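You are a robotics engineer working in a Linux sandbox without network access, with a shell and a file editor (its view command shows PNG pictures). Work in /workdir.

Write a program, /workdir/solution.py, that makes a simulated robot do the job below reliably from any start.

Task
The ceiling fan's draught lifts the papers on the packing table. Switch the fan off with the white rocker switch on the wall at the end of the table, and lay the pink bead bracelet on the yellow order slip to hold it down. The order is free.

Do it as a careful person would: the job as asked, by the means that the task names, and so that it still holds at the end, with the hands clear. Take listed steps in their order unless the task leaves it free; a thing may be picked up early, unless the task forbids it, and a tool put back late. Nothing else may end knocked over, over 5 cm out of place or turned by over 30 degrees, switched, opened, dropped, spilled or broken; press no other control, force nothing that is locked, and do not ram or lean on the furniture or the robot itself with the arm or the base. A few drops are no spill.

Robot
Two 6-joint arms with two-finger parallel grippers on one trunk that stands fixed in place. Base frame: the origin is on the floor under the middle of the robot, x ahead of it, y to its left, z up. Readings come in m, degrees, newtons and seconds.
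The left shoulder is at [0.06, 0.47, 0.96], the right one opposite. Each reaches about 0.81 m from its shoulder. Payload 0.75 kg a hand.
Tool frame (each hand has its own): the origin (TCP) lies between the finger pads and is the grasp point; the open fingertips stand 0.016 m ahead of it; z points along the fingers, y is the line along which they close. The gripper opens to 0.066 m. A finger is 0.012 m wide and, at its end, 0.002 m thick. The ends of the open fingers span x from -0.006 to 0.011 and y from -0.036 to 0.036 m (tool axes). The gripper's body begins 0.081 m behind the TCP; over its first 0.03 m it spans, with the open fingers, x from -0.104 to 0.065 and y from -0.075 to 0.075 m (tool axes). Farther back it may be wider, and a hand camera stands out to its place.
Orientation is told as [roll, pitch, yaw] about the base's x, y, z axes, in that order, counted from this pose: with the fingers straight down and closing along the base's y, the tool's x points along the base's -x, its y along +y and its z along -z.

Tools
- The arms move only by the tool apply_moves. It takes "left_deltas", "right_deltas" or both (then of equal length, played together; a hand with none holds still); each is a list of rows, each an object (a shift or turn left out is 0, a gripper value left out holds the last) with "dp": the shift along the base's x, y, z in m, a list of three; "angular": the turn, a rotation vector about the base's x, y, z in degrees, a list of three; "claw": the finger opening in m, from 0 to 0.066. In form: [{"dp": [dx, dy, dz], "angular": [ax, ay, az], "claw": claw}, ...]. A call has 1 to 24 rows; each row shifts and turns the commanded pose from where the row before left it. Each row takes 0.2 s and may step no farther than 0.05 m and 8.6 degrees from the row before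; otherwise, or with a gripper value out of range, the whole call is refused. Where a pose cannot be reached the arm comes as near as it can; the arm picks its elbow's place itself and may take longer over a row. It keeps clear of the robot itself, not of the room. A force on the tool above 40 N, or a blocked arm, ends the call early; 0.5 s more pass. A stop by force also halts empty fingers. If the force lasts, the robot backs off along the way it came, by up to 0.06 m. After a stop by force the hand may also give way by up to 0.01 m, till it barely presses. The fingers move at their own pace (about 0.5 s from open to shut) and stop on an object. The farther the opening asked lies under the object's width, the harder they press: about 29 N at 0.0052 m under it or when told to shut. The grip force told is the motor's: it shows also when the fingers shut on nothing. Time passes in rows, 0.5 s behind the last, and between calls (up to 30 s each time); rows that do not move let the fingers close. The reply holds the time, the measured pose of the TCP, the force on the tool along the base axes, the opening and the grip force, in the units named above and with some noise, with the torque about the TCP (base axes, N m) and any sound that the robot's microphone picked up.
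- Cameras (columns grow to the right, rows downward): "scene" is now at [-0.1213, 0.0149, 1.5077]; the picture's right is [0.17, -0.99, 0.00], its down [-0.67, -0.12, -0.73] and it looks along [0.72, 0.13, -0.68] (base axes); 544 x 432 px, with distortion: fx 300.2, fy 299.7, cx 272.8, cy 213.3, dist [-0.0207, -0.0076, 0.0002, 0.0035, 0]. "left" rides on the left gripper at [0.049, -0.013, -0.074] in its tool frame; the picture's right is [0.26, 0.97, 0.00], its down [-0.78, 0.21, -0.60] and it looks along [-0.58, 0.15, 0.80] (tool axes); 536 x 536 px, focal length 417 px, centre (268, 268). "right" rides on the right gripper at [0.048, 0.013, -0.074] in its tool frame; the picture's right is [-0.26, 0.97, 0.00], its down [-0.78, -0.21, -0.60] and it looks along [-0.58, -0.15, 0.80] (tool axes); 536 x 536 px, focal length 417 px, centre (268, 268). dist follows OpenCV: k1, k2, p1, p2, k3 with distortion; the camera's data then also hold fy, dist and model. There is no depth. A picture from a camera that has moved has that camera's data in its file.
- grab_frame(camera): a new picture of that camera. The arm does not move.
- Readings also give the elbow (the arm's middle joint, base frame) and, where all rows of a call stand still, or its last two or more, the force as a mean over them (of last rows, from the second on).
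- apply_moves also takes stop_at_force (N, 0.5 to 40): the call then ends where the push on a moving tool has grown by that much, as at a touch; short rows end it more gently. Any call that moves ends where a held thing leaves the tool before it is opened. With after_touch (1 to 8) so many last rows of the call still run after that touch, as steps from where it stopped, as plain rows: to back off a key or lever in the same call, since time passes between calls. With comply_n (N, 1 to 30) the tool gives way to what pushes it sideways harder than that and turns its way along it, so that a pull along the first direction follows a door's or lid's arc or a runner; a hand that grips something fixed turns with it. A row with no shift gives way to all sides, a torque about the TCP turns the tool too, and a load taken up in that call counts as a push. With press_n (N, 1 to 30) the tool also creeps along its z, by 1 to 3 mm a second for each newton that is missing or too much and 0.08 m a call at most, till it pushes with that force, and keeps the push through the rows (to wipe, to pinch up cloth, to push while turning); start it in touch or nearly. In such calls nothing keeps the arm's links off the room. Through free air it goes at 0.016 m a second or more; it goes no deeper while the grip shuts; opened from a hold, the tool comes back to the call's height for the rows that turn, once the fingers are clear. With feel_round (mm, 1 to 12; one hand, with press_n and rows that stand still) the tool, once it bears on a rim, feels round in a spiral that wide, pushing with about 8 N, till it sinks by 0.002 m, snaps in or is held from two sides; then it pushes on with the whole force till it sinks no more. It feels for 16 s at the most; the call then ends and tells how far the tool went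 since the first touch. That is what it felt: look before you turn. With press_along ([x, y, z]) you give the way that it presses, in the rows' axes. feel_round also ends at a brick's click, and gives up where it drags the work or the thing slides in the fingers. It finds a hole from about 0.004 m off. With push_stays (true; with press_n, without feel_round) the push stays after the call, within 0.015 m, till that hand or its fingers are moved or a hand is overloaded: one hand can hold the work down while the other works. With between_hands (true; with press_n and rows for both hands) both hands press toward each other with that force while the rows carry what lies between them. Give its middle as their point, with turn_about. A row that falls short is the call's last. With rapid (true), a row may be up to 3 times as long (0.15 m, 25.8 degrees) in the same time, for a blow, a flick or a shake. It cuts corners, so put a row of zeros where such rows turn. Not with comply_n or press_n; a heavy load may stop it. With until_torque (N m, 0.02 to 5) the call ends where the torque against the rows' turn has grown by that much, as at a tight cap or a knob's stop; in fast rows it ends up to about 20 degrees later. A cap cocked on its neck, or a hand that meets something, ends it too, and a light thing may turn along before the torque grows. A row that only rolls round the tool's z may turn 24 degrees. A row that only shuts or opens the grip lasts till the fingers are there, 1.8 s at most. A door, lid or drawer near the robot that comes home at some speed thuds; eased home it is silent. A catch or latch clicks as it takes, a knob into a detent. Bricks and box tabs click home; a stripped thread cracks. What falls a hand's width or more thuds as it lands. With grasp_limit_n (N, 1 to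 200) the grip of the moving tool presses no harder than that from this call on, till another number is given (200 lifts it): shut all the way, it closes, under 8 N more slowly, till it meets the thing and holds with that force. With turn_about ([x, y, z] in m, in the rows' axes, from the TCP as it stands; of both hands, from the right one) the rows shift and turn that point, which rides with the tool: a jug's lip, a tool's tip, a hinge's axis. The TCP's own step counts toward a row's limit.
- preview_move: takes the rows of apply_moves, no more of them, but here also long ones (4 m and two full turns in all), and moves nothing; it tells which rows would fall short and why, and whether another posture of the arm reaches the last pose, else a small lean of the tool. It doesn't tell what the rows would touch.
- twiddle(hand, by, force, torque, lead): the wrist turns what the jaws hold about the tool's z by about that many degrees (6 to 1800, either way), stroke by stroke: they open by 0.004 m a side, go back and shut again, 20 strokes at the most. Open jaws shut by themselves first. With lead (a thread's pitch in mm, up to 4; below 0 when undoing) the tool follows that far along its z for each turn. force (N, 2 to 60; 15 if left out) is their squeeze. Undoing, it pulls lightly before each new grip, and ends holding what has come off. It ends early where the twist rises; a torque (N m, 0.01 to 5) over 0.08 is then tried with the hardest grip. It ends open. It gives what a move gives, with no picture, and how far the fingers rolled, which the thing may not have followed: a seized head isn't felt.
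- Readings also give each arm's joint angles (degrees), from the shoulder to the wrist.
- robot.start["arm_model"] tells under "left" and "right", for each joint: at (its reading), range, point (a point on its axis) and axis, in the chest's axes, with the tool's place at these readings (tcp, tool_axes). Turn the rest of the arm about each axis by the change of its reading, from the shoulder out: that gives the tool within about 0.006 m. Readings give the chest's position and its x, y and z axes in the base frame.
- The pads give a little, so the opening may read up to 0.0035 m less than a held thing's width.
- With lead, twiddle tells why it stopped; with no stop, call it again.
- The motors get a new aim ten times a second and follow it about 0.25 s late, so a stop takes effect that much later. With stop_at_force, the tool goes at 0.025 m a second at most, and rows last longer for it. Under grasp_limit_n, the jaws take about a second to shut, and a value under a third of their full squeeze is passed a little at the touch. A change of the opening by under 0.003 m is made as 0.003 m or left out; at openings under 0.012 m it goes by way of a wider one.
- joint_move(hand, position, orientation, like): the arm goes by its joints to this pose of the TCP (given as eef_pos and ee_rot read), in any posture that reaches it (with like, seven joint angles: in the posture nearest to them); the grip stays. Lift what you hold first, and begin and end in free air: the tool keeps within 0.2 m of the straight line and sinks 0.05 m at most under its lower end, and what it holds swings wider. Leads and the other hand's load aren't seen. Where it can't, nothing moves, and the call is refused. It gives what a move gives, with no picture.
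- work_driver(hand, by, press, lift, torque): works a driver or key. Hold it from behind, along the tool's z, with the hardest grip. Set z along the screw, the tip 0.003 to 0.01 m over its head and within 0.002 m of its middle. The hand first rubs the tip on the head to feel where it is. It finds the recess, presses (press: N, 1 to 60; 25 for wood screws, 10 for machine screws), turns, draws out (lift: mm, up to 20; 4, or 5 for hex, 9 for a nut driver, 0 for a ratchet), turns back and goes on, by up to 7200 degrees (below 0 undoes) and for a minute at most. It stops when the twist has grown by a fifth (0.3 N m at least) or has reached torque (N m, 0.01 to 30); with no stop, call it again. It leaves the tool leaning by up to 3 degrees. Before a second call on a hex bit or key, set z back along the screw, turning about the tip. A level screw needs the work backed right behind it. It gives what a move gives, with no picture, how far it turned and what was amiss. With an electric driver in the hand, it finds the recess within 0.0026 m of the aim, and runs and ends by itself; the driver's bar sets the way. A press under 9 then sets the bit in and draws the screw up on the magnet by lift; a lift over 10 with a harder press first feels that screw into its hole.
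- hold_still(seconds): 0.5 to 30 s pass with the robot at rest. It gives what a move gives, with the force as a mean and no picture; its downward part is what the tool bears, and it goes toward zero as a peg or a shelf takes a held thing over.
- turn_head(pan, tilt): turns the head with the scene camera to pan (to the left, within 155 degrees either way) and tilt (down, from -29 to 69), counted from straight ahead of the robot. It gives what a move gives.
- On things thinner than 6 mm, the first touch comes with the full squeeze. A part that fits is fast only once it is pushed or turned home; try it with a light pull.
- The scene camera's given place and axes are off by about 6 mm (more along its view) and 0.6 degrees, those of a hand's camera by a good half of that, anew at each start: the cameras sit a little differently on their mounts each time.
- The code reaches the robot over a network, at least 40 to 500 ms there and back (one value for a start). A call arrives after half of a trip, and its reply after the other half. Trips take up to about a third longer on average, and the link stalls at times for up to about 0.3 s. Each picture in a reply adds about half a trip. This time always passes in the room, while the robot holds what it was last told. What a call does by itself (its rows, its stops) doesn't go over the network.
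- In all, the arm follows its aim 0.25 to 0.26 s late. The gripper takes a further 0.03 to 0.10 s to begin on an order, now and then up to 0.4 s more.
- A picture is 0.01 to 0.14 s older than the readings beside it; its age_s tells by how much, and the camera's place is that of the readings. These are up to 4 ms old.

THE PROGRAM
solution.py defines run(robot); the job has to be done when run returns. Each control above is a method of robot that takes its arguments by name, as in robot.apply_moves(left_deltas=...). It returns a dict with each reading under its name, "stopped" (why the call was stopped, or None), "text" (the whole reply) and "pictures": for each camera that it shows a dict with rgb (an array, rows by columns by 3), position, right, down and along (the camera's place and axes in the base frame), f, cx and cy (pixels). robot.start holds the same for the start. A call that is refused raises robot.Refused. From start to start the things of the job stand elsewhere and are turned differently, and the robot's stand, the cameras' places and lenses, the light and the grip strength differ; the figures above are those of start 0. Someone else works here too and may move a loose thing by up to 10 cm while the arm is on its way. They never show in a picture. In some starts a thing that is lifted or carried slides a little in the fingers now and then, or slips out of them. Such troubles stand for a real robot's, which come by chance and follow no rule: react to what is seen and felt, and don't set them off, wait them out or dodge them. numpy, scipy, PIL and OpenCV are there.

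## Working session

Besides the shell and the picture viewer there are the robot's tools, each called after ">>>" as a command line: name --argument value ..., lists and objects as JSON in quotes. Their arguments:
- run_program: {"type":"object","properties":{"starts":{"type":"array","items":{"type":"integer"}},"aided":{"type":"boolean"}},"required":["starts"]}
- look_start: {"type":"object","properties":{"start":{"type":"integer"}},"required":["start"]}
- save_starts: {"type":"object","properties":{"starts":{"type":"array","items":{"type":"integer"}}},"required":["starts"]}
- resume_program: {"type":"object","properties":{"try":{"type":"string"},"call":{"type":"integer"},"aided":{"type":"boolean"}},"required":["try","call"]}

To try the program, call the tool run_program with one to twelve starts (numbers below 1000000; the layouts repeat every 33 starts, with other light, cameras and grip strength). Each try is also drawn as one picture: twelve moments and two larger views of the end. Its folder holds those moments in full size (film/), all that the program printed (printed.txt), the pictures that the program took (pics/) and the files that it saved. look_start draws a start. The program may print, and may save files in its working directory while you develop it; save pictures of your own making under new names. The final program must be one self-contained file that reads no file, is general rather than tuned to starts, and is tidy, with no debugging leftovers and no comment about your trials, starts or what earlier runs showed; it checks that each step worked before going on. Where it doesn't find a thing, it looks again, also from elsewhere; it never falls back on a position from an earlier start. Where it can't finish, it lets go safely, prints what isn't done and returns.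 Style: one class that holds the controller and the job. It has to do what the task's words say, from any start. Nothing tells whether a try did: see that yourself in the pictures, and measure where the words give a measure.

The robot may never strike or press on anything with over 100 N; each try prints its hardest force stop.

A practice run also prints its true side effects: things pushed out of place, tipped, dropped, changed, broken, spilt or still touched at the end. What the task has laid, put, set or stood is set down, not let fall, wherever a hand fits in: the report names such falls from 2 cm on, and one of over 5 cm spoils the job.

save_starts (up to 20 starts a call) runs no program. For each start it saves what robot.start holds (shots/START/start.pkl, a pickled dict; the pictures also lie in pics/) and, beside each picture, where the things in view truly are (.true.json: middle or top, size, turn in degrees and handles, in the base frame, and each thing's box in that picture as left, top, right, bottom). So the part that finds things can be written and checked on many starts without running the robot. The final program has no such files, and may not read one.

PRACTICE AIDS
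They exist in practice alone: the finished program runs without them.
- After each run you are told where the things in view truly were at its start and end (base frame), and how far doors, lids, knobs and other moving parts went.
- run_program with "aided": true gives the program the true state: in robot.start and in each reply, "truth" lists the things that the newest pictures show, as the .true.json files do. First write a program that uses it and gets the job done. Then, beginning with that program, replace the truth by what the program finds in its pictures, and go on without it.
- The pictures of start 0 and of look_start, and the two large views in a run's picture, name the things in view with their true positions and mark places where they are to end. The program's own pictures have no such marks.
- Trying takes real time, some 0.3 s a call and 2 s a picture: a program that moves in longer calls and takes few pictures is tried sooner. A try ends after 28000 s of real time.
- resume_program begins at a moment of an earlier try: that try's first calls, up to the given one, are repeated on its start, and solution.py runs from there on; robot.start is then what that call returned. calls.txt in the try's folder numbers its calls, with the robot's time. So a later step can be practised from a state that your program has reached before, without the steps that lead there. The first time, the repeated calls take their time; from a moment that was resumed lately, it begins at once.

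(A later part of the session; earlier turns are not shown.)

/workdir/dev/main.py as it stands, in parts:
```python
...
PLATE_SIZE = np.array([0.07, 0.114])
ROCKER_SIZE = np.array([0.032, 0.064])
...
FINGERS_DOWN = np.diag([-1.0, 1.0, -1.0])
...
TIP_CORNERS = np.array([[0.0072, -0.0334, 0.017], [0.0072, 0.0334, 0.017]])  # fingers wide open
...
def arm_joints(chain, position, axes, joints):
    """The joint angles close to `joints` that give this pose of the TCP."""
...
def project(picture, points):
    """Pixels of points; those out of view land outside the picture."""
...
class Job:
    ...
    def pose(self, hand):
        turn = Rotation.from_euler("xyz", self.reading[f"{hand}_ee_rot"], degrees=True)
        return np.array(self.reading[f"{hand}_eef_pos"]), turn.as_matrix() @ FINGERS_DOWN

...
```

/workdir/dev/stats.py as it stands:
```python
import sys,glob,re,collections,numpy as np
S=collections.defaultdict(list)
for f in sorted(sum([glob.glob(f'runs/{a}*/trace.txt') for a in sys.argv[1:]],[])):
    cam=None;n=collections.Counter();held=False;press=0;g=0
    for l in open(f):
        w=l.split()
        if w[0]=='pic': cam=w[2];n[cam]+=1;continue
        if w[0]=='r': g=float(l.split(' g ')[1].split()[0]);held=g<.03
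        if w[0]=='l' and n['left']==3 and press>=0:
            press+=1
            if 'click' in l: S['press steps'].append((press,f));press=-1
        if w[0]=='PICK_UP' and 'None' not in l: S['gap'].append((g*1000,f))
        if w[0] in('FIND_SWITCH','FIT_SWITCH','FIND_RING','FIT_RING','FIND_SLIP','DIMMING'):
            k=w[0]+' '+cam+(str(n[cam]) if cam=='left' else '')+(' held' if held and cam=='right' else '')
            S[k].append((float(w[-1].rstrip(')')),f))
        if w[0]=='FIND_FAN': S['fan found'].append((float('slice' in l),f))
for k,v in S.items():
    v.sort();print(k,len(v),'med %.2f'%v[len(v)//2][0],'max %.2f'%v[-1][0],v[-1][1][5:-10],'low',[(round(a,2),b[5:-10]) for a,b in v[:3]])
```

View /workdir/runs/013_start80/film.png

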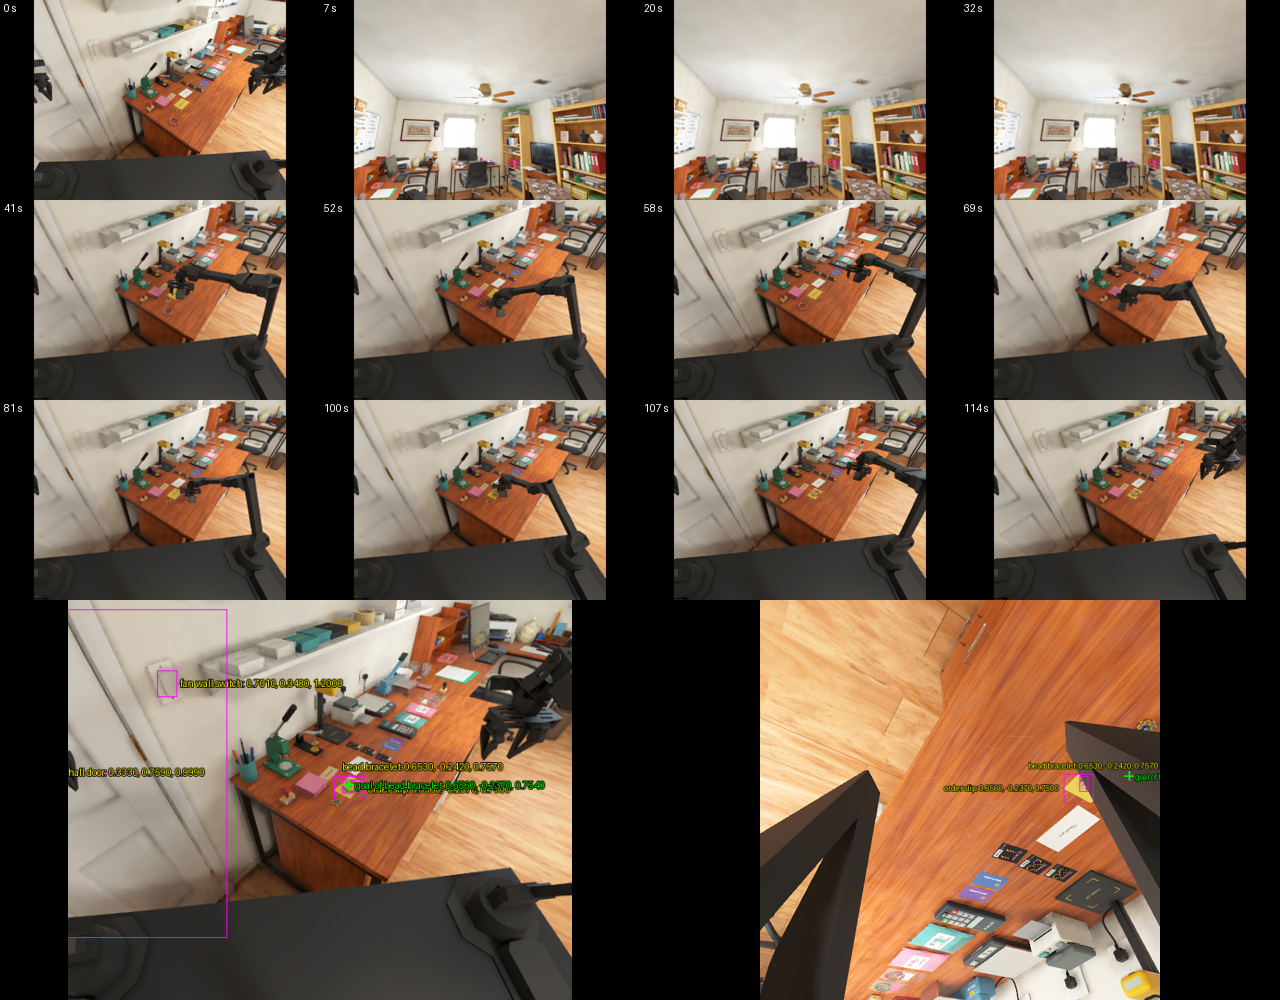

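```bash
cd /workdir && python3 dev/stats.py 011 013; sed -n '421p;585p' dev/main.py; cut -c1-150 runs/013_start80/trace.txt | grep -v FIT_SWITCH | sed -n '20,110p'
```

```text
FIND_SWITCH scene 20 med 0.58 max 0.70 013_start83 low [(0.48, '013_start81'), (0.53, '011_start14'), (0.53, '013_start77')]
fan found 20 med 1.00 max 1.00 013_start85 low [(1.0, '011_start14'), (1.0, '011_start33'), (1.0, '011_start35')]
FIND_SWITCH left1 20 med 0.64 max 0.71 011_start8 low [(0.44, '013_start84'), (0.51, '013_start79'), (0.52, '013_start78')]
FIT_SWITCH left1 20 med 1.00 max 1.00 013_start85 low [(0.92, '011_start14'), (0.99, '013_start78'), (0.99, '013_start83')]
FIT_SWITCH left2 180 med 0.35 max 0.57 011_start35 low [(0.1, '013_start80'), (0.11, '013_start84'), (0.12, '013_start84')]
FIT_SWITCH left3 180 med 0.23 max 0.46 013_start74 low [(0.1, '013_start84'), (0.11, '011_start33'), (0.12, '011_start33')]
press steps 20 med 6.00 max 6.00 013_start82 low [(5, '011_start35'), (5, '011_start39'), (5, '011_start8')]
DIMMING scene 20 med 0.49 max 0.64 011_start33 low [(0.35, '011_start35'), (0.41, '013_start80'), (0.41, '011_start14')]
FIND_RING scene 46 med 0.93 max 1.00 011_start33 low [(0.6, '013_start79'), (0.6, '013_start75'), (0.6, '011_start43')]
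FIND_SLIP scene 46 med 0.88 max 0.96 013_start81 low [(0.58, '011_start33'), (0.61, '013_start84'), (0.61, '011_start43')]
FIND_RING right 79 med 0.63 max 0.86 013_start84 low [(0.28, '011_start43'), (0.29, '011_start39'), (0.37, '013_start76')]
FIT_RING right 79 med 0.64 max 1.00 013_start82 low [(0.31, '011_start43'), (0.33, '011_start39'), (0.36, '013_start81')]
gap 20 med 11.00 max 15.10 013_start78 low [(10.8, '011_start33'), (10.8, '011_start8'), (10.8, '013_start77')]
FIND_RING right held 39 med 0.42 max 0.52 011_start33 low [(0.32, '013_start75'), (0.32, '011_start43'), (0.32, '011_start35')]
FIT_RING right held 39 med 0.32 max 0.40 013_start84 low [(0.17, '011_start43'), (0.19, '011_start35'), (0.2, '011_start35')]
FIND_SLIP right held 39 med 0.53 max 0.61 013_start84 low [(0.22, '011_start35'), (0.22, '013_start85'), (0.23, '011_start35')]
    outsides = [np.maximum(np.abs(x) - width / 2, np.abs(y) - height / 2) for width, height in (PLATE_SIZE, ROCKER_SIZE)]
        self.joints[hand] = arm_joints(self.chain[hand], position, axes, np.radians(self.reading[f"{hand}_joint angles"]))
   l 27.8 [ 568.6  244.6 1221.9] err [-0.5  1.5  1.1] F20 g 0.0 15.7 -0.0
   l 31.7 [ 296.6  470.7 1147.7] err [-1.1  0.3  6.8] F5 g 0.066 0.2 -0.0
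The fan is off.
   pic 6 right
   pic 7 scene
FIND_RING ([ 466. -150.  756.] 0.974)
FIND_SLIP ([ 646. -244.  750.] 2.339 0.878)
PLAN_GRIP (3.338 0.262 1)
   r 41.0 [ 452.6 -202.2  926.8] err [-31.6 -45.1  30.8] F15 g 0.066 0.2 ([0.471, -0.146, 0.756], 0, 109.0)
   r 42.8 [ 480.  -157.6  892.1] err [-4.2 -0.5 -3.9] F16 g 0.066 0.0 ([0.471, -0.146, 0.756], 0, 109.0)
   r 44.2 [ 481.2 -156.7  834.9] err [-3.   0.4 -1.1] F6 g 0.066 0.0 ([0.471, -0.146, 0.756], 0, 109.0)
   pic 8 right
FIND_RING ([ 472. -150.  756.] 0.824)
FIT_RING ([ 472.2 -148.9  750.7] up[-0.1  2.4]yaw19 0.994)
PLAN_GRIP (3.219 0.314 1)
PLAN_ROUTE ([ 26.2 -81.4  -0. ] [  98.2 -119.    -0. ])
   r 46.4 [ 473.9 -180.5  819.5] err [-2.1 -0.9  3.2] F19 g 0.066 0.1 ([0.471, -0.146, 0.756], 0, 109.0)
   r 47.9 [ 475.2 -180.2  819.9] err [-0.8 -0.5  3.6] F10 g 0.034 0.1 ([0.471, -0.146, 0.756], 0, 109.0)
   r 49.6 [ 474.5 -180.8  783.6] err [-0.5 -1.   2.3] F7 g 0.034 0.1 ([0.521, -0.113, 0.756], 0, 107.0)
   pic 9 right
FIND_RING ([ 522.2 -108.9  750.7] 0.374)
FIT_RING ([ 521.1 -109.   749.4] up[-1.2  0.1]yaw18 0.423)
PICK_UP None
   r 51.8 [ 472.6 -181.8  778.4] err [-2.5 -2.1 -2.9] F15 g 0.034 0.1 ([0.521, -0.113, 0.756], 0, 107.0)
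   r 54.4 [ 472.3 -180.   892.2] err [-2.8 -0.2  2.2] F10 g 0.034 0.1 ([0.521, -0.113, 0.756], 0, 107.0)
   r 57.7 [ 558.1 -473.3  949. ] err [-2.1 -3.3 -1. ] F17 g 0.066 0.1 ([0.521, -0.113, 0.756], 0, 107.0)
   pic 10 scene
FIND_RING ([ 516. -118.  756.] 0.953)
FIND_SLIP ([ 646. -244.  750.] 2.339 0.878)
PLAN_GRIP (2.804 0.262 1)
   r 62.0 [ 525.6 -137.3  890.5] err [-2.4 -3.9 -5.5] F26 g 0.066 0.0 ([0.521, -0.113, 0.756], 0, 107.0)
   r 63.4 [ 524.2 -132.3  835.4] err [-3.8  1.  -0.6] F7 g 0.066 0.1 ([0.521, -0.113, 0.756], 0, 107.0)
   pic 11 right
FIND_RING ([ 524. -116.  756.] 0.809)
FIT_RING ([ 524.5 -115.8  752.5] up[-1.3  2.7]yaw17 1.000)
PLAN_GRIP (2.651 0.314 1)
PLAN_ROUTE ([-49.2 -63.7  -0. ] [  61.3 -170.8   -0. ])
   r 65.6 [ 510.2 -142.8  817.4] err [-1.   1.  -0.7] F25 g 0.066 0.0 ([0.521, -0.113, 0.756], 0, 107.0)
   r 67.1 [ 510.4 -144.4  817.9] err [-0.8 -0.5 -0.2] F25 g 0.034 0.1 ([0.521, -0.113, 0.756], 0, 107.0)
   r 68.7 [ 508.5 -143.2  782.7] err [-1.7  0.2 -0.4] F6 g 0.034 0.1 ([0.521, -0.113, 0.756], 0, 107.0)
   pic 12 right
FIND_RING ([ 524.5 -111.8  752.5] 0.643)
FIT_RING ([ 524.5 -111.7  753.6] up[-1.6  1.6]yaw17 0.655)
   r 70.7 [ 509.  -141.8  763.3] err [-1.3 -2.6 -1.8] F14 g 0.034 0.1 ([0.521, -0.113, 0.756], 0, 107.0)
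   pic 13 right
FIND_RING ([ 524.5 -109.7  753.6] 0.616)
FIT_RING ([ 524.  -110.4  753.4] up[-1.5  1.4]yaw17 0.542)
   r 72.8 [ 508.5 -138.4  752.6] err [-1.3 -0.4  3.6] F23 g 0.0349 2.4 ([0.521, -0.113, 0.756], 0, 107.0)
   r 74.8 [ 509.8 -137.8  752.4] err [0.  0.1 3.4] F19 g 0.011 21.8 ([0.513, -0.108, 0.757], 2, 124.0)
PICK_UP [ 524.  -110.4  753.4]
   r 76.5 [ 507.8 -136.1  777.2] err [-2.   1.7 -0.3] F16 g 0.011 22.2 ([0.512, -0.106, 0.781], 6, 123.0)
   r 78.7 [ 480.6 -208.4  780.2] err [ 1.  -3.8  2.8] F19 g 0.011 22.1 ([0.468, -0.182, 0.786], 8, 158.0)
   r 81.5 [ 578.  -314.4  773.1] err [-3.7 -2.5 -4.3] F18 g 0.011 22.0 ([0.574, -0.286, 0.779], 7, 142.0)
   r 83.5 [ 649.2 -274.6  774.5] err [-2.3 -2.  -2.9] F25 g 0.011 22.3 ([0.644, -0.246, 0.78], 8, 144.0)
   pic 14 right
FIND_RING ([ 644.2 -241.8  775.3] 0.504)
FIT_RING ([ 644.6 -240.5  773. ] up[-2.6 -4.6]yaw56 0.268)
FIND_SLIP ([ 654.5 -237.8  747.4] 2.374 0.585)
   r 85.4 [ 658.9 -274.4  776.8] err [-0.5 -2.5 -0.6] F27 g 0.011 21.8 ([0.653, -0.245, 0.783], 8, 145.0)
   pic 15 right
FIND_RING ([ 654.  -242.4  775.3] 0.475)
FIT_RING ([ 653.5 -240.3  774.9] up[-2.8 -3.9]yaw56 0.262)
FIND_SLIP ([ 654.5 -235.8  747.4] 2.339 0.564)
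   r 87.5 [ 659.9 -269.4  777.3] err [-0.1  0.5 -0.1] F28 g 0.011 21.8 ([0.654, -0.241, 0.783], 8, 145.0)
   pic 16 right
FIND_RING ([ 654.4 -237.3  775.4] 0.462)
FIT_RING ([ 655.1 -235.   772.7] up[-1.9 -7.6]yaw58 0.315)
FIND_SLIP ([ 654.5 -235.8  747.4] 2.339 0.582)
CARRY None
   r 89.7 [ 659.4 -267.6  764.4] err [-0.5  2.3 -2.1] F6 g 0.011 22.1 ([0.654, -0.239, 0.771], 8, 145.0)
   r 91.0 [ 660.4 -268.6  763. ] err [0.4 1.3 0.6] F5 g 0.011 21.7 ([0.655, -0.24, 0.769], 8, 145.0)
   r 92.2 [ 659.9 -268.7  758.1] err [-0.   1.2 -0.3] F7 g 0.011 22.2 ([0.655, -0.24, 0.764], 8, 145.0)
   r 93.4 [ 660.7 -269.   755.8] err [0.7 0.9 1.4] F17 g 0.011 21.9 ([0.655, -0.24, 0.762], 8, 145.0)
   r 94.7 [ 661.7 -268.7  755.2] err [1.8 1.2 4.8] F12 g 0.011 22.2 ([0.656, -0.24, 0.762], 8, 145.0)
   r 95.9 [ 663.2 -268.2  753.8] err [3.2 1.7 7.4] F10 g 0.011 22.0 ([0.658, -0.24, 0.76], 5, 145.0)
   r 97.1 [ 664.  -268.4  752.2] err [4.1 1.5 9.8] F12 g 0.011 21.5 ([0.658, -0.24, 0.759], 3, 145.0)
   r 98.4 [ 664.8 -268.4  752.1] err [ 4.8  1.6 13.7] F23 g 0.011 22.1 ([0.659, -0.24, 0.759], 3, 145.0)
   r 99.6 [ 658.4 -271.1  752.5] err [-1.6 -1.2 -2.7] F27 g 0.011 22.3 ([0.653, -0.242, 0.759], 3, 145.0)
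SET_DOWN None
   r 101.4 [ 656.4 -271.3  750.7] err [-3.6 -1.4 -4.4] F24 g 0.034 0.2 ([0.653, -0.242, 0.757], 0, 145.0)
   r 104.3 [ 662.8 -268.2  890.4] err [2.9 1.7 0.4] F8 g 0.034 0.1 ([0.653, -0.242, 0.757], 0, 145.0)
   r 106.9 [ 564.8 -469.3  967.2] err [ 4.6  0.7 17.2] F19 g 0.066 0.1 ([0.653, -0.242, 0.757], 0, 145.0)
   pic 17 scene
FIND_RING ([ 646. -250.  756.] 0.696)
FIND_SLIP ([ 649. -241.  750.] 2.339 0.626)
   r 113.5 [ 298.1 -472.8 1144.2] err [ 0.4 -2.4  3.2] F9 g 0.066 0.1 ([0.653, -0.242, 0.757], 0, 145.0)
The bracelet lies on the slip.
```

```bash
cd /workdir && python3 - <<'E'
s=open('dev/main.py').read()
def rep(a,b):
    global s
    assert s.count(a)==1,(s.count(a),a)
    s=s.replace(a,b)
rep('''    outsides = [np.maximum(np.abs(x) - width / 2, np.abs(y) - height / 2) for width, height in (PLATE_SIZE, ROCKER_SIZE)]
''','''    outsides = [np.maximum(np.abs(x) - size[0] / 2, np.abs(y) - size[1] / 2) for size in (PLATE_SIZE, ROCKER_SIZE)]
''')
rep('''        self.joints[hand] = arm_joints(self.chain[hand], position, axes, np.radians(self.reading[f"{hand}_joint angles"]))
''','''        measured = np.radians(self.reading[f"{hand}_joint angles"])
        self.joints[hand] = arm_joints(self.chain[hand], position, axes, measured)
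''')
open('dev/main.py','w').write(s)
import re,ast
t=ast.parse(s)
names=[n.name for n in ast.walk(t) if isinstance(n,ast.FunctionDef)]+re.findall(r'\b[A-Z][A-Z_]+\b',s)
print('used once:',sorted({n for n in names if len(re.findall(r'\b'+n+r'\b',s))<2}))
import sys; sys.path.insert(0,'dev')
from main import *
import pickle,glob
P=[]
for f in sorted(glob.glob('runs/01[0-3]*/log.pkl')):
    L=pickle.load(open(f,'rb'))
    for h in ('left','right'):
        for c,p,r,*_ in L:
            if c==h:
                ax=Rotation.from_euler('xyz',r[h+'_ee_rot'],degrees=True).as_matrix()@FINGERS_DOWN
                P.append([h=='left',*project(p,np.array(r[h+'_eef_pos'])+TIP_CORNERS@ax.T).ravel(),*p['rgb'].shape[:2],p['f']]); break
P=np.array(P)
for k in (0,1): print(P[P[:,0]==k].min(0).round(),P[P[:,0]==k].max(0).round())
E
awk 'length>120{print FILENAME": "FNR": "length}' dev/main.py; grep -n -i "truth\|open(\|pickle\|start [0-9]\|debug" dev/main.py; cp dev/main.py solution.py; md5sum solution.py
```

```text
used once: ['INTER_LINEAR', 'MORPH_CLOSE', 'MORPH_ELLIPSE', 'THRESH_OTSU', '__init__']
[  0. 124. 214. 402. 143. 536. 536. 417.] [  0. 130. 221. 411. 154. 536. 536. 417.]
[  1. 123. 140. 402. 212. 536. 536. 417.] [  1. 134. 158. 416. 223. 536. 536. 417.]
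5ef8178b4e93eae07306e77b636e6507  solution.py
```

>>> run_program --starts '[20,21,22,23,24,25,26,27,28,29,30,31]'

```text
start 20: the program ran to its end; ended at 79 s after 54 calls; force stops 0; side effects: none; picture: runs/014_start20/film.png
truly, at the start (base frame, m): fan wall switch middle [0.666, 0.312, 1.2], slid to -0.0 (shut 0.0, open 0.002); bead bracelet middle [0.443, -0.112, 0.756], turned 80.0 degrees; order slip middle [0.619, -0.272, 0.75], turned -45.0 degrees; hall door middle [0.298, 0.723, 0.999], turned to 0.0 degrees (shut 0.0, open 100.0)
truly, at the end (base frame, m): fan wall switch middle [0.666, 0.312, 1.2], slid to -0.0 (shut 0.0, open 0.002); bead bracelet middle [0.618, -0.274, 0.757], turned 82.0 degrees; order slip middle [0.62, -0.272, 0.75], turned -45.0 degrees; hall door middle [0.298, 0.723, 0.999], turned to 0.0 degrees (shut 0.0, open 100.0)
truly, parts that move: fan wall switch slides from 0 (shut) to 2 (open) mm: -0 at the start, -0 to 1.8 on the way, -0 at the end; hall door turns from 0 (shut) to 100 (open) degrees: 0 at the start, 0 to 0 on the way, 0 at the end; eyelet press lever turns from 0 (shut) to 50 (open) degrees: -0 at the start, -0 to -0 on the way, -0 at the end; eyelet press ram slides from 0 (shut) to 55 (open) mm: -0 at the start, -0 to -0 on the way, -0 at the end; seal embosser handle turns from 0 (shut) to 18 (open) degrees: -0 at the start, -0 to -0 on the way, -0 at the end
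The fan is off.
The bracelet lies on the slip.

start 21: the program ran to its end; ended at 101 s after 68 calls; force stops 0; side effects: none; picture: runs/014_start21/film.png
truly, at the start (base frame, m): fan wall switch middle [0.63, 0.348, 1.2], slid to -0.0 (shut 0.0, open 0.002); bead bracelet middle [0.467, -0.03, 0.756], turned 123.0 degrees; order slip middle [0.583, -0.237, 0.75], turned -45.0 degrees; hall door middle [0.263, 0.759, 0.999], turned to 0.0 degrees (shut 0.0, open 100.0)
truly, at the end (base frame, m): fan wall switch middle [0.63, 0.348, 1.2], slid to -0.0 (shut 0.0, open 0.002); bead bracelet middle [0.58, -0.242, 0.757], turned 82.0 degrees; order slip middle [0.583, -0.237, 0.75], turned -45.0 degrees; hall door middle [0.263, 0.759, 0.999], turned to 0.0 degrees (shut 0.0, open 100.0)
truly, parts that move: fan wall switch slides from 0 (shut) to 2 (open) mm: -0 at the start, -0 to 1.8 on the way, -0 at the end; hall door turns from 0 (shut) to 100 (open) degrees: 0 at the start, 0 to 0 on the way, 0 at the end; eyelet press lever turns from 0 (shut) to 50 (open) degrees: -0 at the start, -0 to -0 on the way, -0 at the end; eyelet press ram slides from 0 (shut) to 55 (open) mm: -0 at the start, -0 to -0 on the way, -0 at the end; seal embosser handle turns from 0 (shut) to 18 (open) degrees: -0 at the start, -0 to -0 on the way, -0 at the end
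The fan is off.
The bracelet lies on the slip.

start 22: the program ran to its end; ended at 85 s after 54 calls; force stops 0; side effects: none; picture: runs/014_start22/film.png
truly, at the start (base frame, m): fan wall switch middle [0.666, 0.312, 1.2], slid to -0.0 (shut 0.0, open 0.002); bead bracelet middle [0.47, -0.098, 0.756], turned -169.0 degrees; order slip middle [0.619, -0.272, 0.75], turned -45.0 degrees; hall door middle [0.298, 0.723, 0.999], turned to 0.0 degrees (shut 0.0, open 100.0)
truly, at the end (base frame, m): fan wall switch middle [0.666, 0.312, 1.2], slid to -0.0 (shut 0.0, open 0.002); bead bracelet middle [0.617, -0.262, 0.757], turned 136.0 degrees; order slip middle [0.617, -0.266, 0.75], turned -48.0 degrees; hall door middle [0.298, 0.723, 0.999], turned to 0.0 degrees (shut 0.0, open 100.0)
truly, parts that move: fan wall switch slides from 0 (shut) to 2 (open) mm: -0 at the start, -0 to 1.2 on the way, -0 at the end; hall door turns from 0 (shut) to 100 (open) degrees: 0 at the start, 0 to 0 on the way, 0 at the end; eyelet press lever turns from 0 (shut) to 50 (open) degrees: -0 at the start, -0 to -0 on the way, -0 at the end; eyelet press ram slides from 0 (shut) to 55 (open) mm: -0 at the start, -0 to -0 on the way, -0 at the end; seal embosser handle turns from 0 (shut) to 18 (open) degrees: -0 at the start, -0 to -0 on the way, -0 at the end
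The fan is off.
The bracelet lies on the slip.

start 23: the program ran to its end; ended at 89 s after 54 calls; force stops 0; side effects: none; picture: runs/014_start23/film.png
truly, at the start (base frame, m): fan wall switch middle [0.63, 0.348, 1.2], slid to -0.0 (shut 0.0, open 0.002); bead bracelet middle [0.41, -0.079, 0.756], turned -153.0 degrees; order slip middle [0.583, -0.237, 0.75], turned -45.0 degrees; hall door middle [0.263, 0.759, 0.999], turned to 0.0 degrees (shut 0.0, open 100.0)
truly, at the end (base frame, m): fan wall switch middle [0.63, 0.348, 1.2], slid to -0.0 (shut 0.0, open 0.002); bead bracelet middle [0.58, -0.24, 0.757], turned -151.0 degrees; order slip middle [0.582, -0.236, 0.75], turned -45.0 degrees; hall door middle [0.263, 0.759, 0.999], turned to 0.0 degrees (shut 0.0, open 100.0)
truly, parts that move: fan wall switch slides from 0 (shut) to 2 (open) mm: -0 at the start, -0 to 1.2 on the way, -0 at the end; hall door turns from 0 (shut) to 100 (open) degrees: 0 at the start, 0 to 0 on the way, 0 at the end; eyelet press lever turns from 0 (shut) to 50 (open) degrees: -0 at the start, -0 to -0 on the way, -0 at the end; eyelet press ram slides from 0 (shut) to 55 (open) mm: -0 at the start, -0 to -0 on the way, -0 at the end; seal embosser handle turns from 0 (shut) to 18 (open) degrees: -0 at the start, -0 to -0 on the way, -0 at the end
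The fan is off.
The bracelet lies on the slip.

start 24: the program ran to its end; ended at 116 s after 79 calls; force stops 0; side effects: none; picture: runs/014_start24/film.png
truly, at the start (base frame, m): fan wall switch middle [0.701, 0.418, 1.2], slid to -0.0 (shut 0.0, open 0.002); bead bracelet middle [0.451, -0.088, 0.756], turned 177.0 degrees; order slip middle [0.654, -0.166, 0.75], turned -45.0 degrees; hall door middle [0.333, 0.829, 0.999], turned to 0.0 degrees (shut 0.0, open 100.0)
truly, at the end (base frame, m): fan wall switch middle [0.701, 0.418, 1.2], slid to -0.0 (shut 0.0, open 0.002); bead bracelet middle [0.657, -0.168, 0.757], turned 149.0 degrees; order slip middle [0.654, -0.166, 0.75], turned -45.0 degrees; hall door middle [0.333, 0.829, 0.999], turned to 0.0 degrees (shut 0.0, open 100.0)
truly, parts that move: fan wall switch slides from 0 (shut) to 2 (open) mm: -0 at the start, -0 to 1.2 on the way, -0 at the end; hall door turns from 0 (shut) to 100 (open) degrees: 0 at the start, 0 to 0 on the way, 0 at the end; eyelet press lever turns from 0 (shut) to 50 (open) degrees: -0 at the start, -0 to -0 on the way, -0 at the end; eyelet press ram slides from 0 (shut) to 55 (open) mm: -0 at the start, -0 to -0 on the way, -0 at the end; seal embosser handle turns from 0 (shut) to 18 (open) degrees: -0 at the start, -0 to -0 on the way, -0 at the end
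The fan is off.
The bracelet lies on the slip.

start 25: the program ran to its end; ended at 102 s after 68 calls; force stops 1, the hardest at 53 N; side effects: none; picture: runs/014_start25/film.png
truly, at the start (base frame, m): fan wall switch middle [0.595, 0.383, 1.2], slid to -0.0 (shut 0.0, open 0.002); bead bracelet middle [0.389, -0.014, 0.756], turned -66.0 degrees; order slip middle [0.548, -0.202, 0.75], turned -45.0 degrees; hall door middle [0.227, 0.794, 0.999], turned to 0.0 degrees (shut 0.0, open 100.0); gift box middle [0.613, 0.156, 1.235], turned -45.0 degrees
truly, at the end (base frame, m): fan wall switch middle [0.595, 0.383, 1.2], slid to -0.0 (shut 0.0, open 0.002); bead bracelet middle [0.544, -0.205, 0.757], turned -93.0 degrees; order slip middle [0.548, -0.201, 0.75], turned -45.0 degrees; hall door middle [0.227, 0.794, 0.999], turned to 0.0 degrees (shut 0.0, open 100.0); gift box middle [0.613, 0.156, 1.235], turned -45.0 degrees
truly, parts that move: fan wall switch slides from 0 (shut) to 2 (open) mm: -0 at the start, -0 to 1 on the way, -0 at the end; hall door turns from 0 (shut) to 100 (open) degrees: 0 at the start, 0 to 0 on the way, 0 at the end; eyelet press lever turns from 0 (shut) to 50 (open) degrees: -0 at the start, -0 to -0 on the way, -0 at the end; eyelet press ram slides from 0 (shut) to 55 (open) mm: -0 at the start, -0 to -0 on the way, -0 at the end; seal embosser handle turns from 0 (shut) to 18 (open) degrees: -0 at the start, -0 to -0 on the way, -0 at the end
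The fan is off.
The bracelet lies on the slip.

start 26: the program ran to its end; ended at 95 s after 60 calls; force stops 0; side effects: none; picture: runs/014_start26/film.png
truly, at the start (base frame, m): fan wall switch middle [0.701, 0.348, 1.2], slid to -0.0 (shut 0.0, open 0.002); bead bracelet middle [0.477, -0.103, 0.756], turned 7.0 degrees; order slip middle [0.654, -0.237, 0.75], turned -45.0 degrees; hall door middle [0.333, 0.759, 0.999], turned to 0.0 degrees (shut 0.0, open 100.0)
truly, at the end (base frame, m): fan wall switch middle [0.701, 0.348, 1.2], slid to -0.0 (shut 0.0, open 0.002); bead bracelet middle [0.655, -0.238, 0.757], turned -38.0 degrees; order slip middle [0.654, -0.237, 0.75], turned -45.0 degrees; hall door middle [0.333, 0.759, 0.999], turned to 0.0 degrees (shut 0.0, open 100.0)
truly, parts that move: fan wall switch slides from 0 (shut) to 2 (open) mm: -0 at the start, -0 to 1.8 on the way, -0 at the end; hall door turns from 0 (shut) to 100 (open) degrees: 0 at the start, 0 to 0 on the way, 0 at the end; eyelet press lever turns from 0 (shut) to 50 (open) degrees: -0 at the start, -0 to -0 on the way, -0 at the end; eyelet press ram slides from 0 (shut) to 55 (open) mm: -0 at the start, -0 to -0 on the way, -0 at the end; bracelet drawer slides from 0 (shut) to 392 (open) mm: 0 at the start, 0 to 0 on the way, 0 at the end; seal embosser handle turns from 0 (shut) to 18 (open) degrees: -0 at the start, -0 to -0 on the way, -0 at the end
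The fan is off.
The bracelet lies on the slip.

start 27: the program ran to its end; ended at 77 s after 53 calls; force stops 0; side effects: none; picture: runs/014_start27/film.png
truly, at the start (base frame, m): fan wall switch middle [0.701, 0.418, 1.2], slid to -0.0 (shut 0.0, open 0.002); bead bracelet middle [0.418, -0.077, 0.756], turned -67.0 degrees; order slip middle [0.654, -0.166, 0.75], turned -45.0 degrees; hall door middle [0.333, 0.829, 0.999], turned to 0.0 degrees (shut 0.0, open 100.0)
truly, at the end (base frame, m): fan wall switch middle [0.701, 0.418, 1.2], slid to -0.0 (shut 0.0, open 0.002); bead bracelet middle [0.649, -0.169, 0.757], turned -89.0 degrees; order slip middle [0.653, -0.167, 0.75], turned -45.0 degrees; hall door middle [0.333, 0.829, 0.999], turned to 0.0 degrees (shut 0.0, open 100.0)
truly, parts that move: fan wall switch slides from 0 (shut) to 2 (open) mm: -0 at the start, -0 to 1.4 on the way, -0 at the end; hall door turns from 0 (shut) to 100 (open) degrees: 0 at the start, 0 to 0 on the way, 0 at the end; eyelet press lever turns from 0 (shut) to 50 (open) degrees: -0 at the start, -0 to -0 on the way, -0 at the end; eyelet press ram slides from 0 (shut) to 55 (open) mm: -0 at the start, -0 to -0 on the way, -0 at the end; bracelet drawer slides from 0 (shut) to 392 (open) mm: 0 at the start, 0 to 0 on the way, 0 at the end; seal embosser handle turns from 0 (shut) to 18 (open) degrees: -0 at the start, -0 to -0 on the way, -0 at the end
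The fan is off.
The bracelet lies on the slip.

start 28: the program ran to its end; ended at 99 s after 71 calls; force stops 1, the hardest at 63 N; side effects: none; picture: runs/014_start28/film.png
truly, at the start (base frame, m): fan wall switch middle [0.701, 0.418, 1.2], slid to -0.0 (shut 0.0, open 0.002); bead bracelet middle [0.415, -0.074, 0.756], turned -80.0 degrees; order slip middle [0.654, -0.166, 0.75], turned -45.0 degrees; hall door middle [0.333, 0.829, 0.999], turned to 0.0 degrees (shut 0.0, open 100.0)
truly, at the end (base frame, m): fan wall switch middle [0.701, 0.418, 1.2], slid to -0.0 (shut 0.0, open 0.002); bead bracelet middle [0.653, -0.166, 0.757], turned -93.0 degrees; order slip middle [0.654, -0.166, 0.75], turned -45.0 degrees; hall door middle [0.333, 0.829, 0.999], turned to 0.0 degrees (shut 0.0, open 100.0)
truly, parts that move: fan wall switch slides from 0 (shut) to 2 (open) mm: -0 at the start, -0 to 1 on the way, -0 at the end; hall door turns from 0 (shut) to 100 (open) degrees: 0 at the start, 0 to 0 on the way, 0 at the end; eyelet press lever turns from 0 (shut) to 50 (open) degrees: -0 at the start, -0 to -0 on the way, -0 at the end; eyelet press ram slides from 0 (shut) to 55 (open) mm: -0 at the start, -0 to -0 on the way, -0 at the end; seal embosser handle turns from 0 (shut) to 18 (open) degrees: -0 at the start, -0 to -0 on the way, -0 at the end
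The fan is off.
The bracelet lies on the slip.

start 29: the program ran to its end; ended at 83 s after 62 calls; force stops 0; side effects: none; picture: runs/014_start29/film.png
truly, at the start (base frame, m): fan wall switch middle [0.701, 0.418, 1.2], slid to -0.0 (shut 0.0, open 0.002); bead bracelet middle [0.422, -0.087, 0.756], turned 125.0 degrees; order slip middle [0.654, -0.166, 0.75], turned -45.0 degrees; hall door middle [0.333, 0.829, 0.999], turned to 0.0 degrees (shut 0.0, open 100.0)
truly, at the end (base frame, m): fan wall switch middle [0.701, 0.418, 1.2], slid to -0.0 (shut 0.0, open 0.002); bead bracelet middle [0.651, -0.169, 0.757], turned 92.0 degrees; order slip middle [0.654, -0.166, 0.75], turned -45.0 degrees; hall door middle [0.333, 0.829, 0.999], turned to 0.0 degrees (shut 0.0, open 100.0)
truly, parts that move: fan wall switch slides from 0 (shut) to 2 (open) mm: -0 at the start, -0 to 2.2 on the way, -0 at the end; hall door turns from 0 (shut) to 100 (open) degrees: 0 at the start, 0 to 0 on the way, 0 at the end; eyelet press lever turns from 0 (shut) to 50 (open) degrees: -0 at the start, -0 to -0 on the way, -0 at the end; eyelet press ram slides from 0 (shut) to 55 (open) mm: -0 at the start, -0 to -0 on the way, -0 at the end; seal embosser handle turns from 0 (shut) to 18 (open) degrees: -0 at the start, -0 to -0 on the way, -0 at the end
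The fan is off.
The bracelet lies on the slip.

start 30: the program ran to its end; ended at 97 s after 69 calls; force stops 0; side effects: none; picture: runs/014_start30/film.png
truly, at the start (base frame, m): fan wall switch middle [0.63, 0.348, 1.2], slid to -0.0 (shut 0.0, open 0.002); bead bracelet middle [0.421, -0.096, 0.756], turned 62.0 degrees; order slip middle [0.583, -0.237, 0.75], turned -45.0 degrees; hall door middle [0.263, 0.759, 0.999], turned to 0.0 degrees (shut 0.0, open 100.0)
truly, at the end (base frame, m): fan wall switch middle [0.63, 0.348, 1.2], slid to -0.0 (shut 0.0, open 0.002); bead bracelet middle [0.577, -0.24, 0.757], turned 28.0 degrees; order slip middle [0.584, -0.237, 0.75], turned -45.0 degrees; hall door middle [0.263, 0.759, 0.999], turned to 0.0 degrees (shut 0.0, open 100.0)
truly, parts that move: fan wall switch slides from 0 (shut) to 2 (open) mm: -0 at the start, -0 to 1.9 on the way, -0 at the end; hall door turns from 0 (shut) to 100 (open) degrees: 0 at the start, 0 to 0 on the way, 0 at the end; eyelet press lever turns from 0 (shut) to 50 (open) degrees: -0 at the start, -0 to -0 on the way, -0 at the end; eyelet press ram slides from 0 (shut) to 55 (open) mm: -0 at the start, -0 to -0 on the way, -0 at the end; seal embosser handle turns from 0 (shut) to 18 (open) degrees: -0 at the start, -0 to -0 on the way, -0 at the end
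The fan is off.
The bracelet lies on the slip.

start 31: the program ran to its end; ended at 87 s after 59 calls; force stops 0; side effects: none; picture: runs/014_start31/film.png
truly, at the start (base frame, m): fan wall switch middle [0.701, 0.348, 1.2], slid to -0.0 (shut 0.0, open 0.002); bead bracelet middle [0.472, -0.114, 0.756], turned -83.0 degrees; order slip middle [0.654, -0.237, 0.75], turned -45.0 degrees; hall door middle [0.333, 0.759, 0.999], turned to 0.0 degrees (shut 0.0, open 100.0)
truly, at the end (base frame, m): fan wall switch middle [0.701, 0.348, 1.2], slid to -0.0 (shut 0.0, open 0.002); bead bracelet middle [0.651, -0.239, 0.757], turned -112.0 degrees; order slip middle [0.654, -0.237, 0.75], turned -45.0 degrees; hall door middle [0.333, 0.759, 0.999], turned to 0.0 degrees (shut 0.0, open 100.0)
truly, parts that move: fan wall switch slides from 0 (shut) to 2 (open) mm: -0 at the start, -0 to 1 on the way, -0 at the end; hall door turns from 0 (shut) to 100 (open) degrees: 0 at the start, 0 to 0 on the way, 0 at the end; eyelet press lever turns from 0 (shut) to 50 (open) degrees: -0 at the start, -0 to -0 on the way, -0 at the end; eyelet press ram slides from 0 (shut) to 55 (open) mm: -0 at the start, -0 to -0 on the way, -0 at the end; bracelet drawer slides from 0 (shut) to 392 (open) mm: 0 at the start, 0 to 0 on the way, 0 at the end; seal embosser handle turns from 0 (shut) to 18 (open) degrees: -0 at the start, -0 to -0 on the way, -0 at the end
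The fan is off.
The bracelet lies on the slip.
```

```bash
cd /workdir && ls runs/014_start25/pics | grep png | tr '\n' ' '; echo; ls runs/014_start28/pics | grep png| tr '\n' ' '; echo; paste <(cat runs/014_start25/calls.txt) <(cat runs/014_start28/calls.txt) | head -50; cp dev/main.py dev/main_v14.py; cat dev/main.py dev/spy.py > solution.py
```

```text
000_left.png 000_right.png 000_scene.png 002_scene.png 004_scene.png 006_left.png 009_left.png 011_left.png 019_scene.png 023_right.png 025_scene.png 030_right.png 035_right.png 040_scene.png 044_right.png 048_right.png 051_right.png 057_right.png 066_right.png 068_right.png 080_scene.png 
000_left.png 000_right.png 000_scene.png 002_scene.png 004_scene.png 006_left.png 009_left.png 011_left.png 019_scene.png 023_right.png 025_scene.png 030_right.png 035_right.png 040_scene.png 044_right.png 048_right.png 051_right.png 056_right.png 066_right.png 068_right.png 070_right.png 072_right.png 084_scene.png 
1 1.4 s turn_head	1 1.3 s turn_head
2 1.5 s grab_frame	2 1.4 s grab_frame
3 5.6 s turn_head	3 5.5 s turn_head
4 5.8 s grab_frame	4 5.6 s grab_frame
5 9.8 s apply_moves	5 9.4 s apply_moves
6 9.9 s grab_frame	6 9.5 s grab_frame
7 12.3 s apply_moves	7 11.8 s apply_moves
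8 12.4 s grab_frame	8 11.9 s grab_frame
9 14.0 s apply_moves	9 13.3 s apply_moves
10 14.1 s grab_frame	10 13.4 s grab_frame
11 15.9 s apply_moves	11 15.1 s apply_moves
12 17.0 s apply_moves	12 16.1 s apply_moves
13 18.0 s apply_moves	13 17.1 s apply_moves
14 19.1 s apply_moves	14 18.1 s apply_moves
15 20.2 s apply_moves	15 19.1 s apply_moves
16 21.8 s apply_moves	16 20.7 s apply_moves
17 22.0 s grab_frame	17 20.8 s grab_frame
18 23.8 s apply_moves	18 22.5 s apply_moves
19 27.4 s apply_moves	19 26.1 s apply_moves
20 27.6 s grab_frame	20 26.1 s grab_frame
21 29.6 s turn_head	21 28.0 s turn_head
22 29.7 s grab_frame	22 28.1 s grab_frame
23 35.8 s apply_moves	23 34.1 s apply_moves
24 38.1 s apply_moves	24 36.1 s apply_moves
25 39.3 s apply_moves	25 37.3 s apply_moves
26 39.5 s grab_frame	26 37.4 s grab_frame
27 41.5 s apply_moves	27 38.9 s apply_moves
28 42.8 s apply_moves	28 40.1 s apply_moves
29 44.2 s apply_moves	29 41.5 s apply_moves
30 44.4 s grab_frame	30 41.5 s grab_frame
31 46.0 s apply_moves	31 43.0 s apply_moves
32 48.5 s apply_moves	32 45.5 s apply_moves
33 52.4 s apply_moves	33 49.1 s apply_moves
34 52.5 s grab_frame	34 49.2 s grab_frame
35 56.8 s apply_moves	35 53.1 s apply_moves
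36 58.0 s apply_moves	36 54.3 s apply_moves
37 58.2 s grab_frame	37 54.4 s grab_frame
38 59.9 s apply_moves	38 56.2 s apply_moves
39 61.2 s apply_moves	39 57.4 s apply_moves
40 62.6 s apply_moves	40 58.8 s apply_moves
41 62.8 s grab_frame	41 58.9 s grab_frame
42 64.4 s apply_moves	42 60.3 s apply_moves
43 64.5 s grab_frame	43 60.4 s grab_frame
44 66.2 s apply_moves	44 61.9 s apply_moves
45 67.1 s apply_moves	45 62.8 s apply_moves
46 68.4 s apply_moves	46 64.0 s apply_moves
47 69.7 s apply_moves	47 65.2 s apply_moves
48 69.8 s grab_frame	48 65.3 s grab_frame
49 71.2 s apply_moves	49 66.9 s apply_moves
50 73.1 s apply_moves	50 68.9 s apply_moves
```

>>> run_program --starts '[25,28,24,29,22]' --aided true

```text
start 25: the program ran to its end; ended at 109 s after 71 calls; force stops 1, the hardest at 40 N; side effects: none; picture: runs/015_start25/film.png
truly, at the start (base frame, m): fan wall switch middle [0.595, 0.383, 1.2], slid to -0.0 (shut 0.0, open 0.002); bead bracelet middle [0.389, -0.014, 0.756], turned -66.0 degrees; order slip middle [0.548, -0.202, 0.75], turned -45.0 degrees; hall door middle [0.227, 0.794, 0.999], turned to 0.0 degrees (shut 0.0, open 100.0); gift box middle [0.613, 0.156, 1.235], turned -45.0 degrees
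truly, at the end (base frame, m): fan wall switch middle [0.595, 0.383, 1.2], slid to -0.0 (shut 0.0, open 0.002); bead bracelet middle [0.55, -0.212, 0.757], turned -93.0 degrees; order slip middle [0.547, -0.202, 0.75], turned -45.0 degrees; hall door middle [0.227, 0.794, 0.999], turned to 0.0 degrees (shut 0.0, open 100.0); gift box middle [0.613, 0.156, 1.235], turned -45.0 degrees
truly, parts that move: fan wall switch slides from 0 (shut) to 2 (open) mm: -0 at the start, -0 to 1.1 on the way, -0 at the end; hall door turns from 0 (shut) to 100 (open) degrees: 0 at the start, 0 to 0 on the way, 0 at the end; eyelet press lever turns from 0 (shut) to 50 (open) degrees: -0 at the start, -0 to -0 on the way, -0 at the end; eyelet press ram slides from 0 (shut) to 55 (open) mm: -0 at the start, -0 to -0 on the way, -0 at the end; seal embosser handle turns from 0 (shut) to 18 (open) degrees: -0 at the start, -0 to -0 on the way, -0 at the end
Fmax 30 picks 2 | !!heard: click !!stopped in row 1 (right hand): the force on the tool passed its limit at  DIMMING 0.439 The fan is off. The bracelet lies on the slip.

start 28: the program ran to its end; ended at 76 s after 53 calls; force stops 0; side effects: none; picture: runs/015_start28/film.png
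truly, at the start (base frame, m): fan wall switch middle [0.701, 0.418, 1.2], slid to -0.0 (shut 0.0, open 0.002); bead bracelet middle [0.415, -0.074, 0.756], turned -80.0 degrees; order slip middle [0.654, -0.166, 0.75], turned -45.0 degrees; hall door middle [0.333, 0.829, 0.999], turned to 0.0 degrees (shut 0.0, open 100.0)
truly, at the end (base frame, m): fan wall switch middle [0.701, 0.418, 1.2], slid to -0.0 (shut 0.0, open 0.002); bead bracelet middle [0.654, -0.172, 0.757], turned -90.0 degrees; order slip middle [0.654, -0.168, 0.75], turned -45.0 degrees; hall door middle [0.333, 0.829, 0.999], turned to 0.0 degrees (shut 0.0, open 100.0)
truly, parts that move: fan wall switch slides from 0 (shut) to 2 (open) mm: -0 at the start, -0 to 1.7 on the way, -0 at the end; hall door turns from 0 (shut) to 100 (open) degrees: 0 at the start, 0 to 0 on the way, 0 at the end; eyelet press lever turns from 0 (shut) to 50 (open) degrees: -0 at the start, -0 to -0 on the way, -0 at the end; eyelet press ram slides from 0 (shut) to 55 (open) mm: -0 at the start, -0 to -0 on the way, -0 at the end; seal embosser handle turns from 0 (shut) to 18 (open) degrees: -0 at the start, -0 to -0 on the way, -0 at the end
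Fmax 30 picks 1 | !!heard: click DIMMING 0.466 The fan is off. The bracelet lies on the slip.

start 24: the program ran to its end; ended at 80 s after 57 calls; force stops 0; side effects: none; picture: runs/015_start24/film.png
truly, at the start (base frame, m): fan wall switch middle [0.701, 0.418, 1.2], slid to -0.0 (shut 0.0, open 0.002); bead bracelet middle [0.451, -0.088, 0.756], turned 177.0 degrees; order slip middle [0.654, -0.166, 0.75], turned -45.0 degrees; hall door middle [0.333, 0.829, 0.999], turned to 0.0 degrees (shut 0.0, open 100.0)
truly, at the end (base frame, m): fan wall switch middle [0.701, 0.418, 1.2], slid to -0.0 (shut 0.0, open 0.002); bead bracelet middle [0.652, -0.169, 0.757], turned 148.0 degrees; order slip middle [0.654, -0.166, 0.75], turned -45.0 degrees; hall door middle [0.333, 0.829, 0.999], turned to 0.0 degrees (shut 0.0, open 100.0)
truly, parts that move: fan wall switch slides from 0 (shut) to 2 (open) mm: -0 at the start, -0 to 1.2 on the way, -0 at the end; hall door turns from 0 (shut) to 100 (open) degrees: 0 at the start, 0 to 0 on the way, 0 at the end; eyelet press lever turns from 0 (shut) to 50 (open) degrees: -0 at the start, -0 to -0 on the way, -0 at the end; eyelet press ram slides from 0 (shut) to 55 (open) mm: -0 at the start, -0 to -0 on the way, -0 at the end; seal embosser handle turns from 0 (shut) to 18 (open) degrees: -0 at the start, -0 to -0 on the way, -0 at the end
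Fmax 32 picks 1 | !!heard: click DIMMING 0.530 The fan is off. The bracelet lies on the slip.

start 29: the program ran to its end; ended at 84 s after 63 calls; force stops 0; side effects: none; picture: runs/015_start29/film.png
truly, at the start (base frame, m): fan wall switch middle [0.701, 0.418, 1.2], slid to -0.0 (shut 0.0, open 0.002); bead bracelet middle [0.422, -0.087, 0.756], turned 125.0 degrees; order slip middle [0.654, -0.166, 0.75], turned -45.0 degrees; hall door middle [0.333, 0.829, 0.999], turned to 0.0 degrees (shut 0.0, open 100.0)
truly, at the end (base frame, m): fan wall switch middle [0.701, 0.418, 1.2], slid to -0.0 (shut 0.0, open 0.002); bead bracelet middle [0.655, -0.165, 0.757], turned 92.0 degrees; order slip middle [0.654, -0.166, 0.75], turned -45.0 degrees; hall door middle [0.333, 0.829, 0.999], turned to 0.0 degrees (shut 0.0, open 100.0)
truly, parts that move: fan wall switch slides from 0 (shut) to 2 (open) mm: -0 at the start, -0 to 2.3 on the way, -0 at the end; hall door turns from 0 (shut) to 100 (open) degrees: 0 at the start, 0 to 0 on the way, 0 at the end; eyelet press lever turns from 0 (shut) to 50 (open) degrees: -0 at the start, -0 to -0 on the way, -0 at the end; eyelet press ram slides from 0 (shut) to 55 (open) mm: -0 at the start, -0 to -0 on the way, -0 at the end; seal embosser handle turns from 0 (shut) to 18 (open) degrees: -0 at the start, -0 to -0 on the way, -0 at the end
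Fmax 31 picks 1 | !!heard: click DIMMING 0.509 The fan is off. The bracelet lies on the slip.

start 22: the program ran to its end; ended at 112 s after 71 calls; force stops 0; side effects: none; picture: runs/015_start22/film.png
truly, at the start (base frame, m): fan wall switch middle [0.666, 0.312, 1.2], slid to -0.0 (shut 0.0, open 0.002); bead bracelet middle [0.47, -0.098, 0.756], turned -169.0 degrees; order slip middle [0.619, -0.272, 0.75], turned -45.0 degrees; hall door middle [0.298, 0.723, 0.999], turned to 0.0 degrees (shut 0.0, open 100.0)
truly, at the end (base frame, m): fan wall switch middle [0.666, 0.312, 1.2], slid to -0.0 (shut 0.0, open 0.002); bead bracelet middle [0.617, -0.277, 0.757], turned -176.0 degrees; order slip middle [0.619, -0.273, 0.75], turned -45.0 degrees; hall door middle [0.298, 0.723, 0.999], turned to 0.0 degrees (shut 0.0, open 100.0)
truly, parts that move: fan wall switch slides from 0 (shut) to 2 (open) mm: -0 at the start, -0 to 1.4 on the way, -0 at the end; hall door turns from 0 (shut) to 100 (open) degrees: 0 at the start, 0 to 0 on the way, 0 at the end; eyelet press lever turns from 0 (shut) to 50 (open) degrees: -0 at the start, -0 to -0 on the way, -0 at the end; eyelet press ram slides from 0 (shut) to 55 (open) mm: -0 at the start, -0 to -0 on the way, -0 at the end; seal embosser handle turns from 0 (shut) to 18 (open) degrees: -0 at the start, -0 to -0 on the way, -0 at the end
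Fmax 31 picks 2 | !!heard: click DIMMING 0.490 The fan is off. The bracelet lies on the slip.
```

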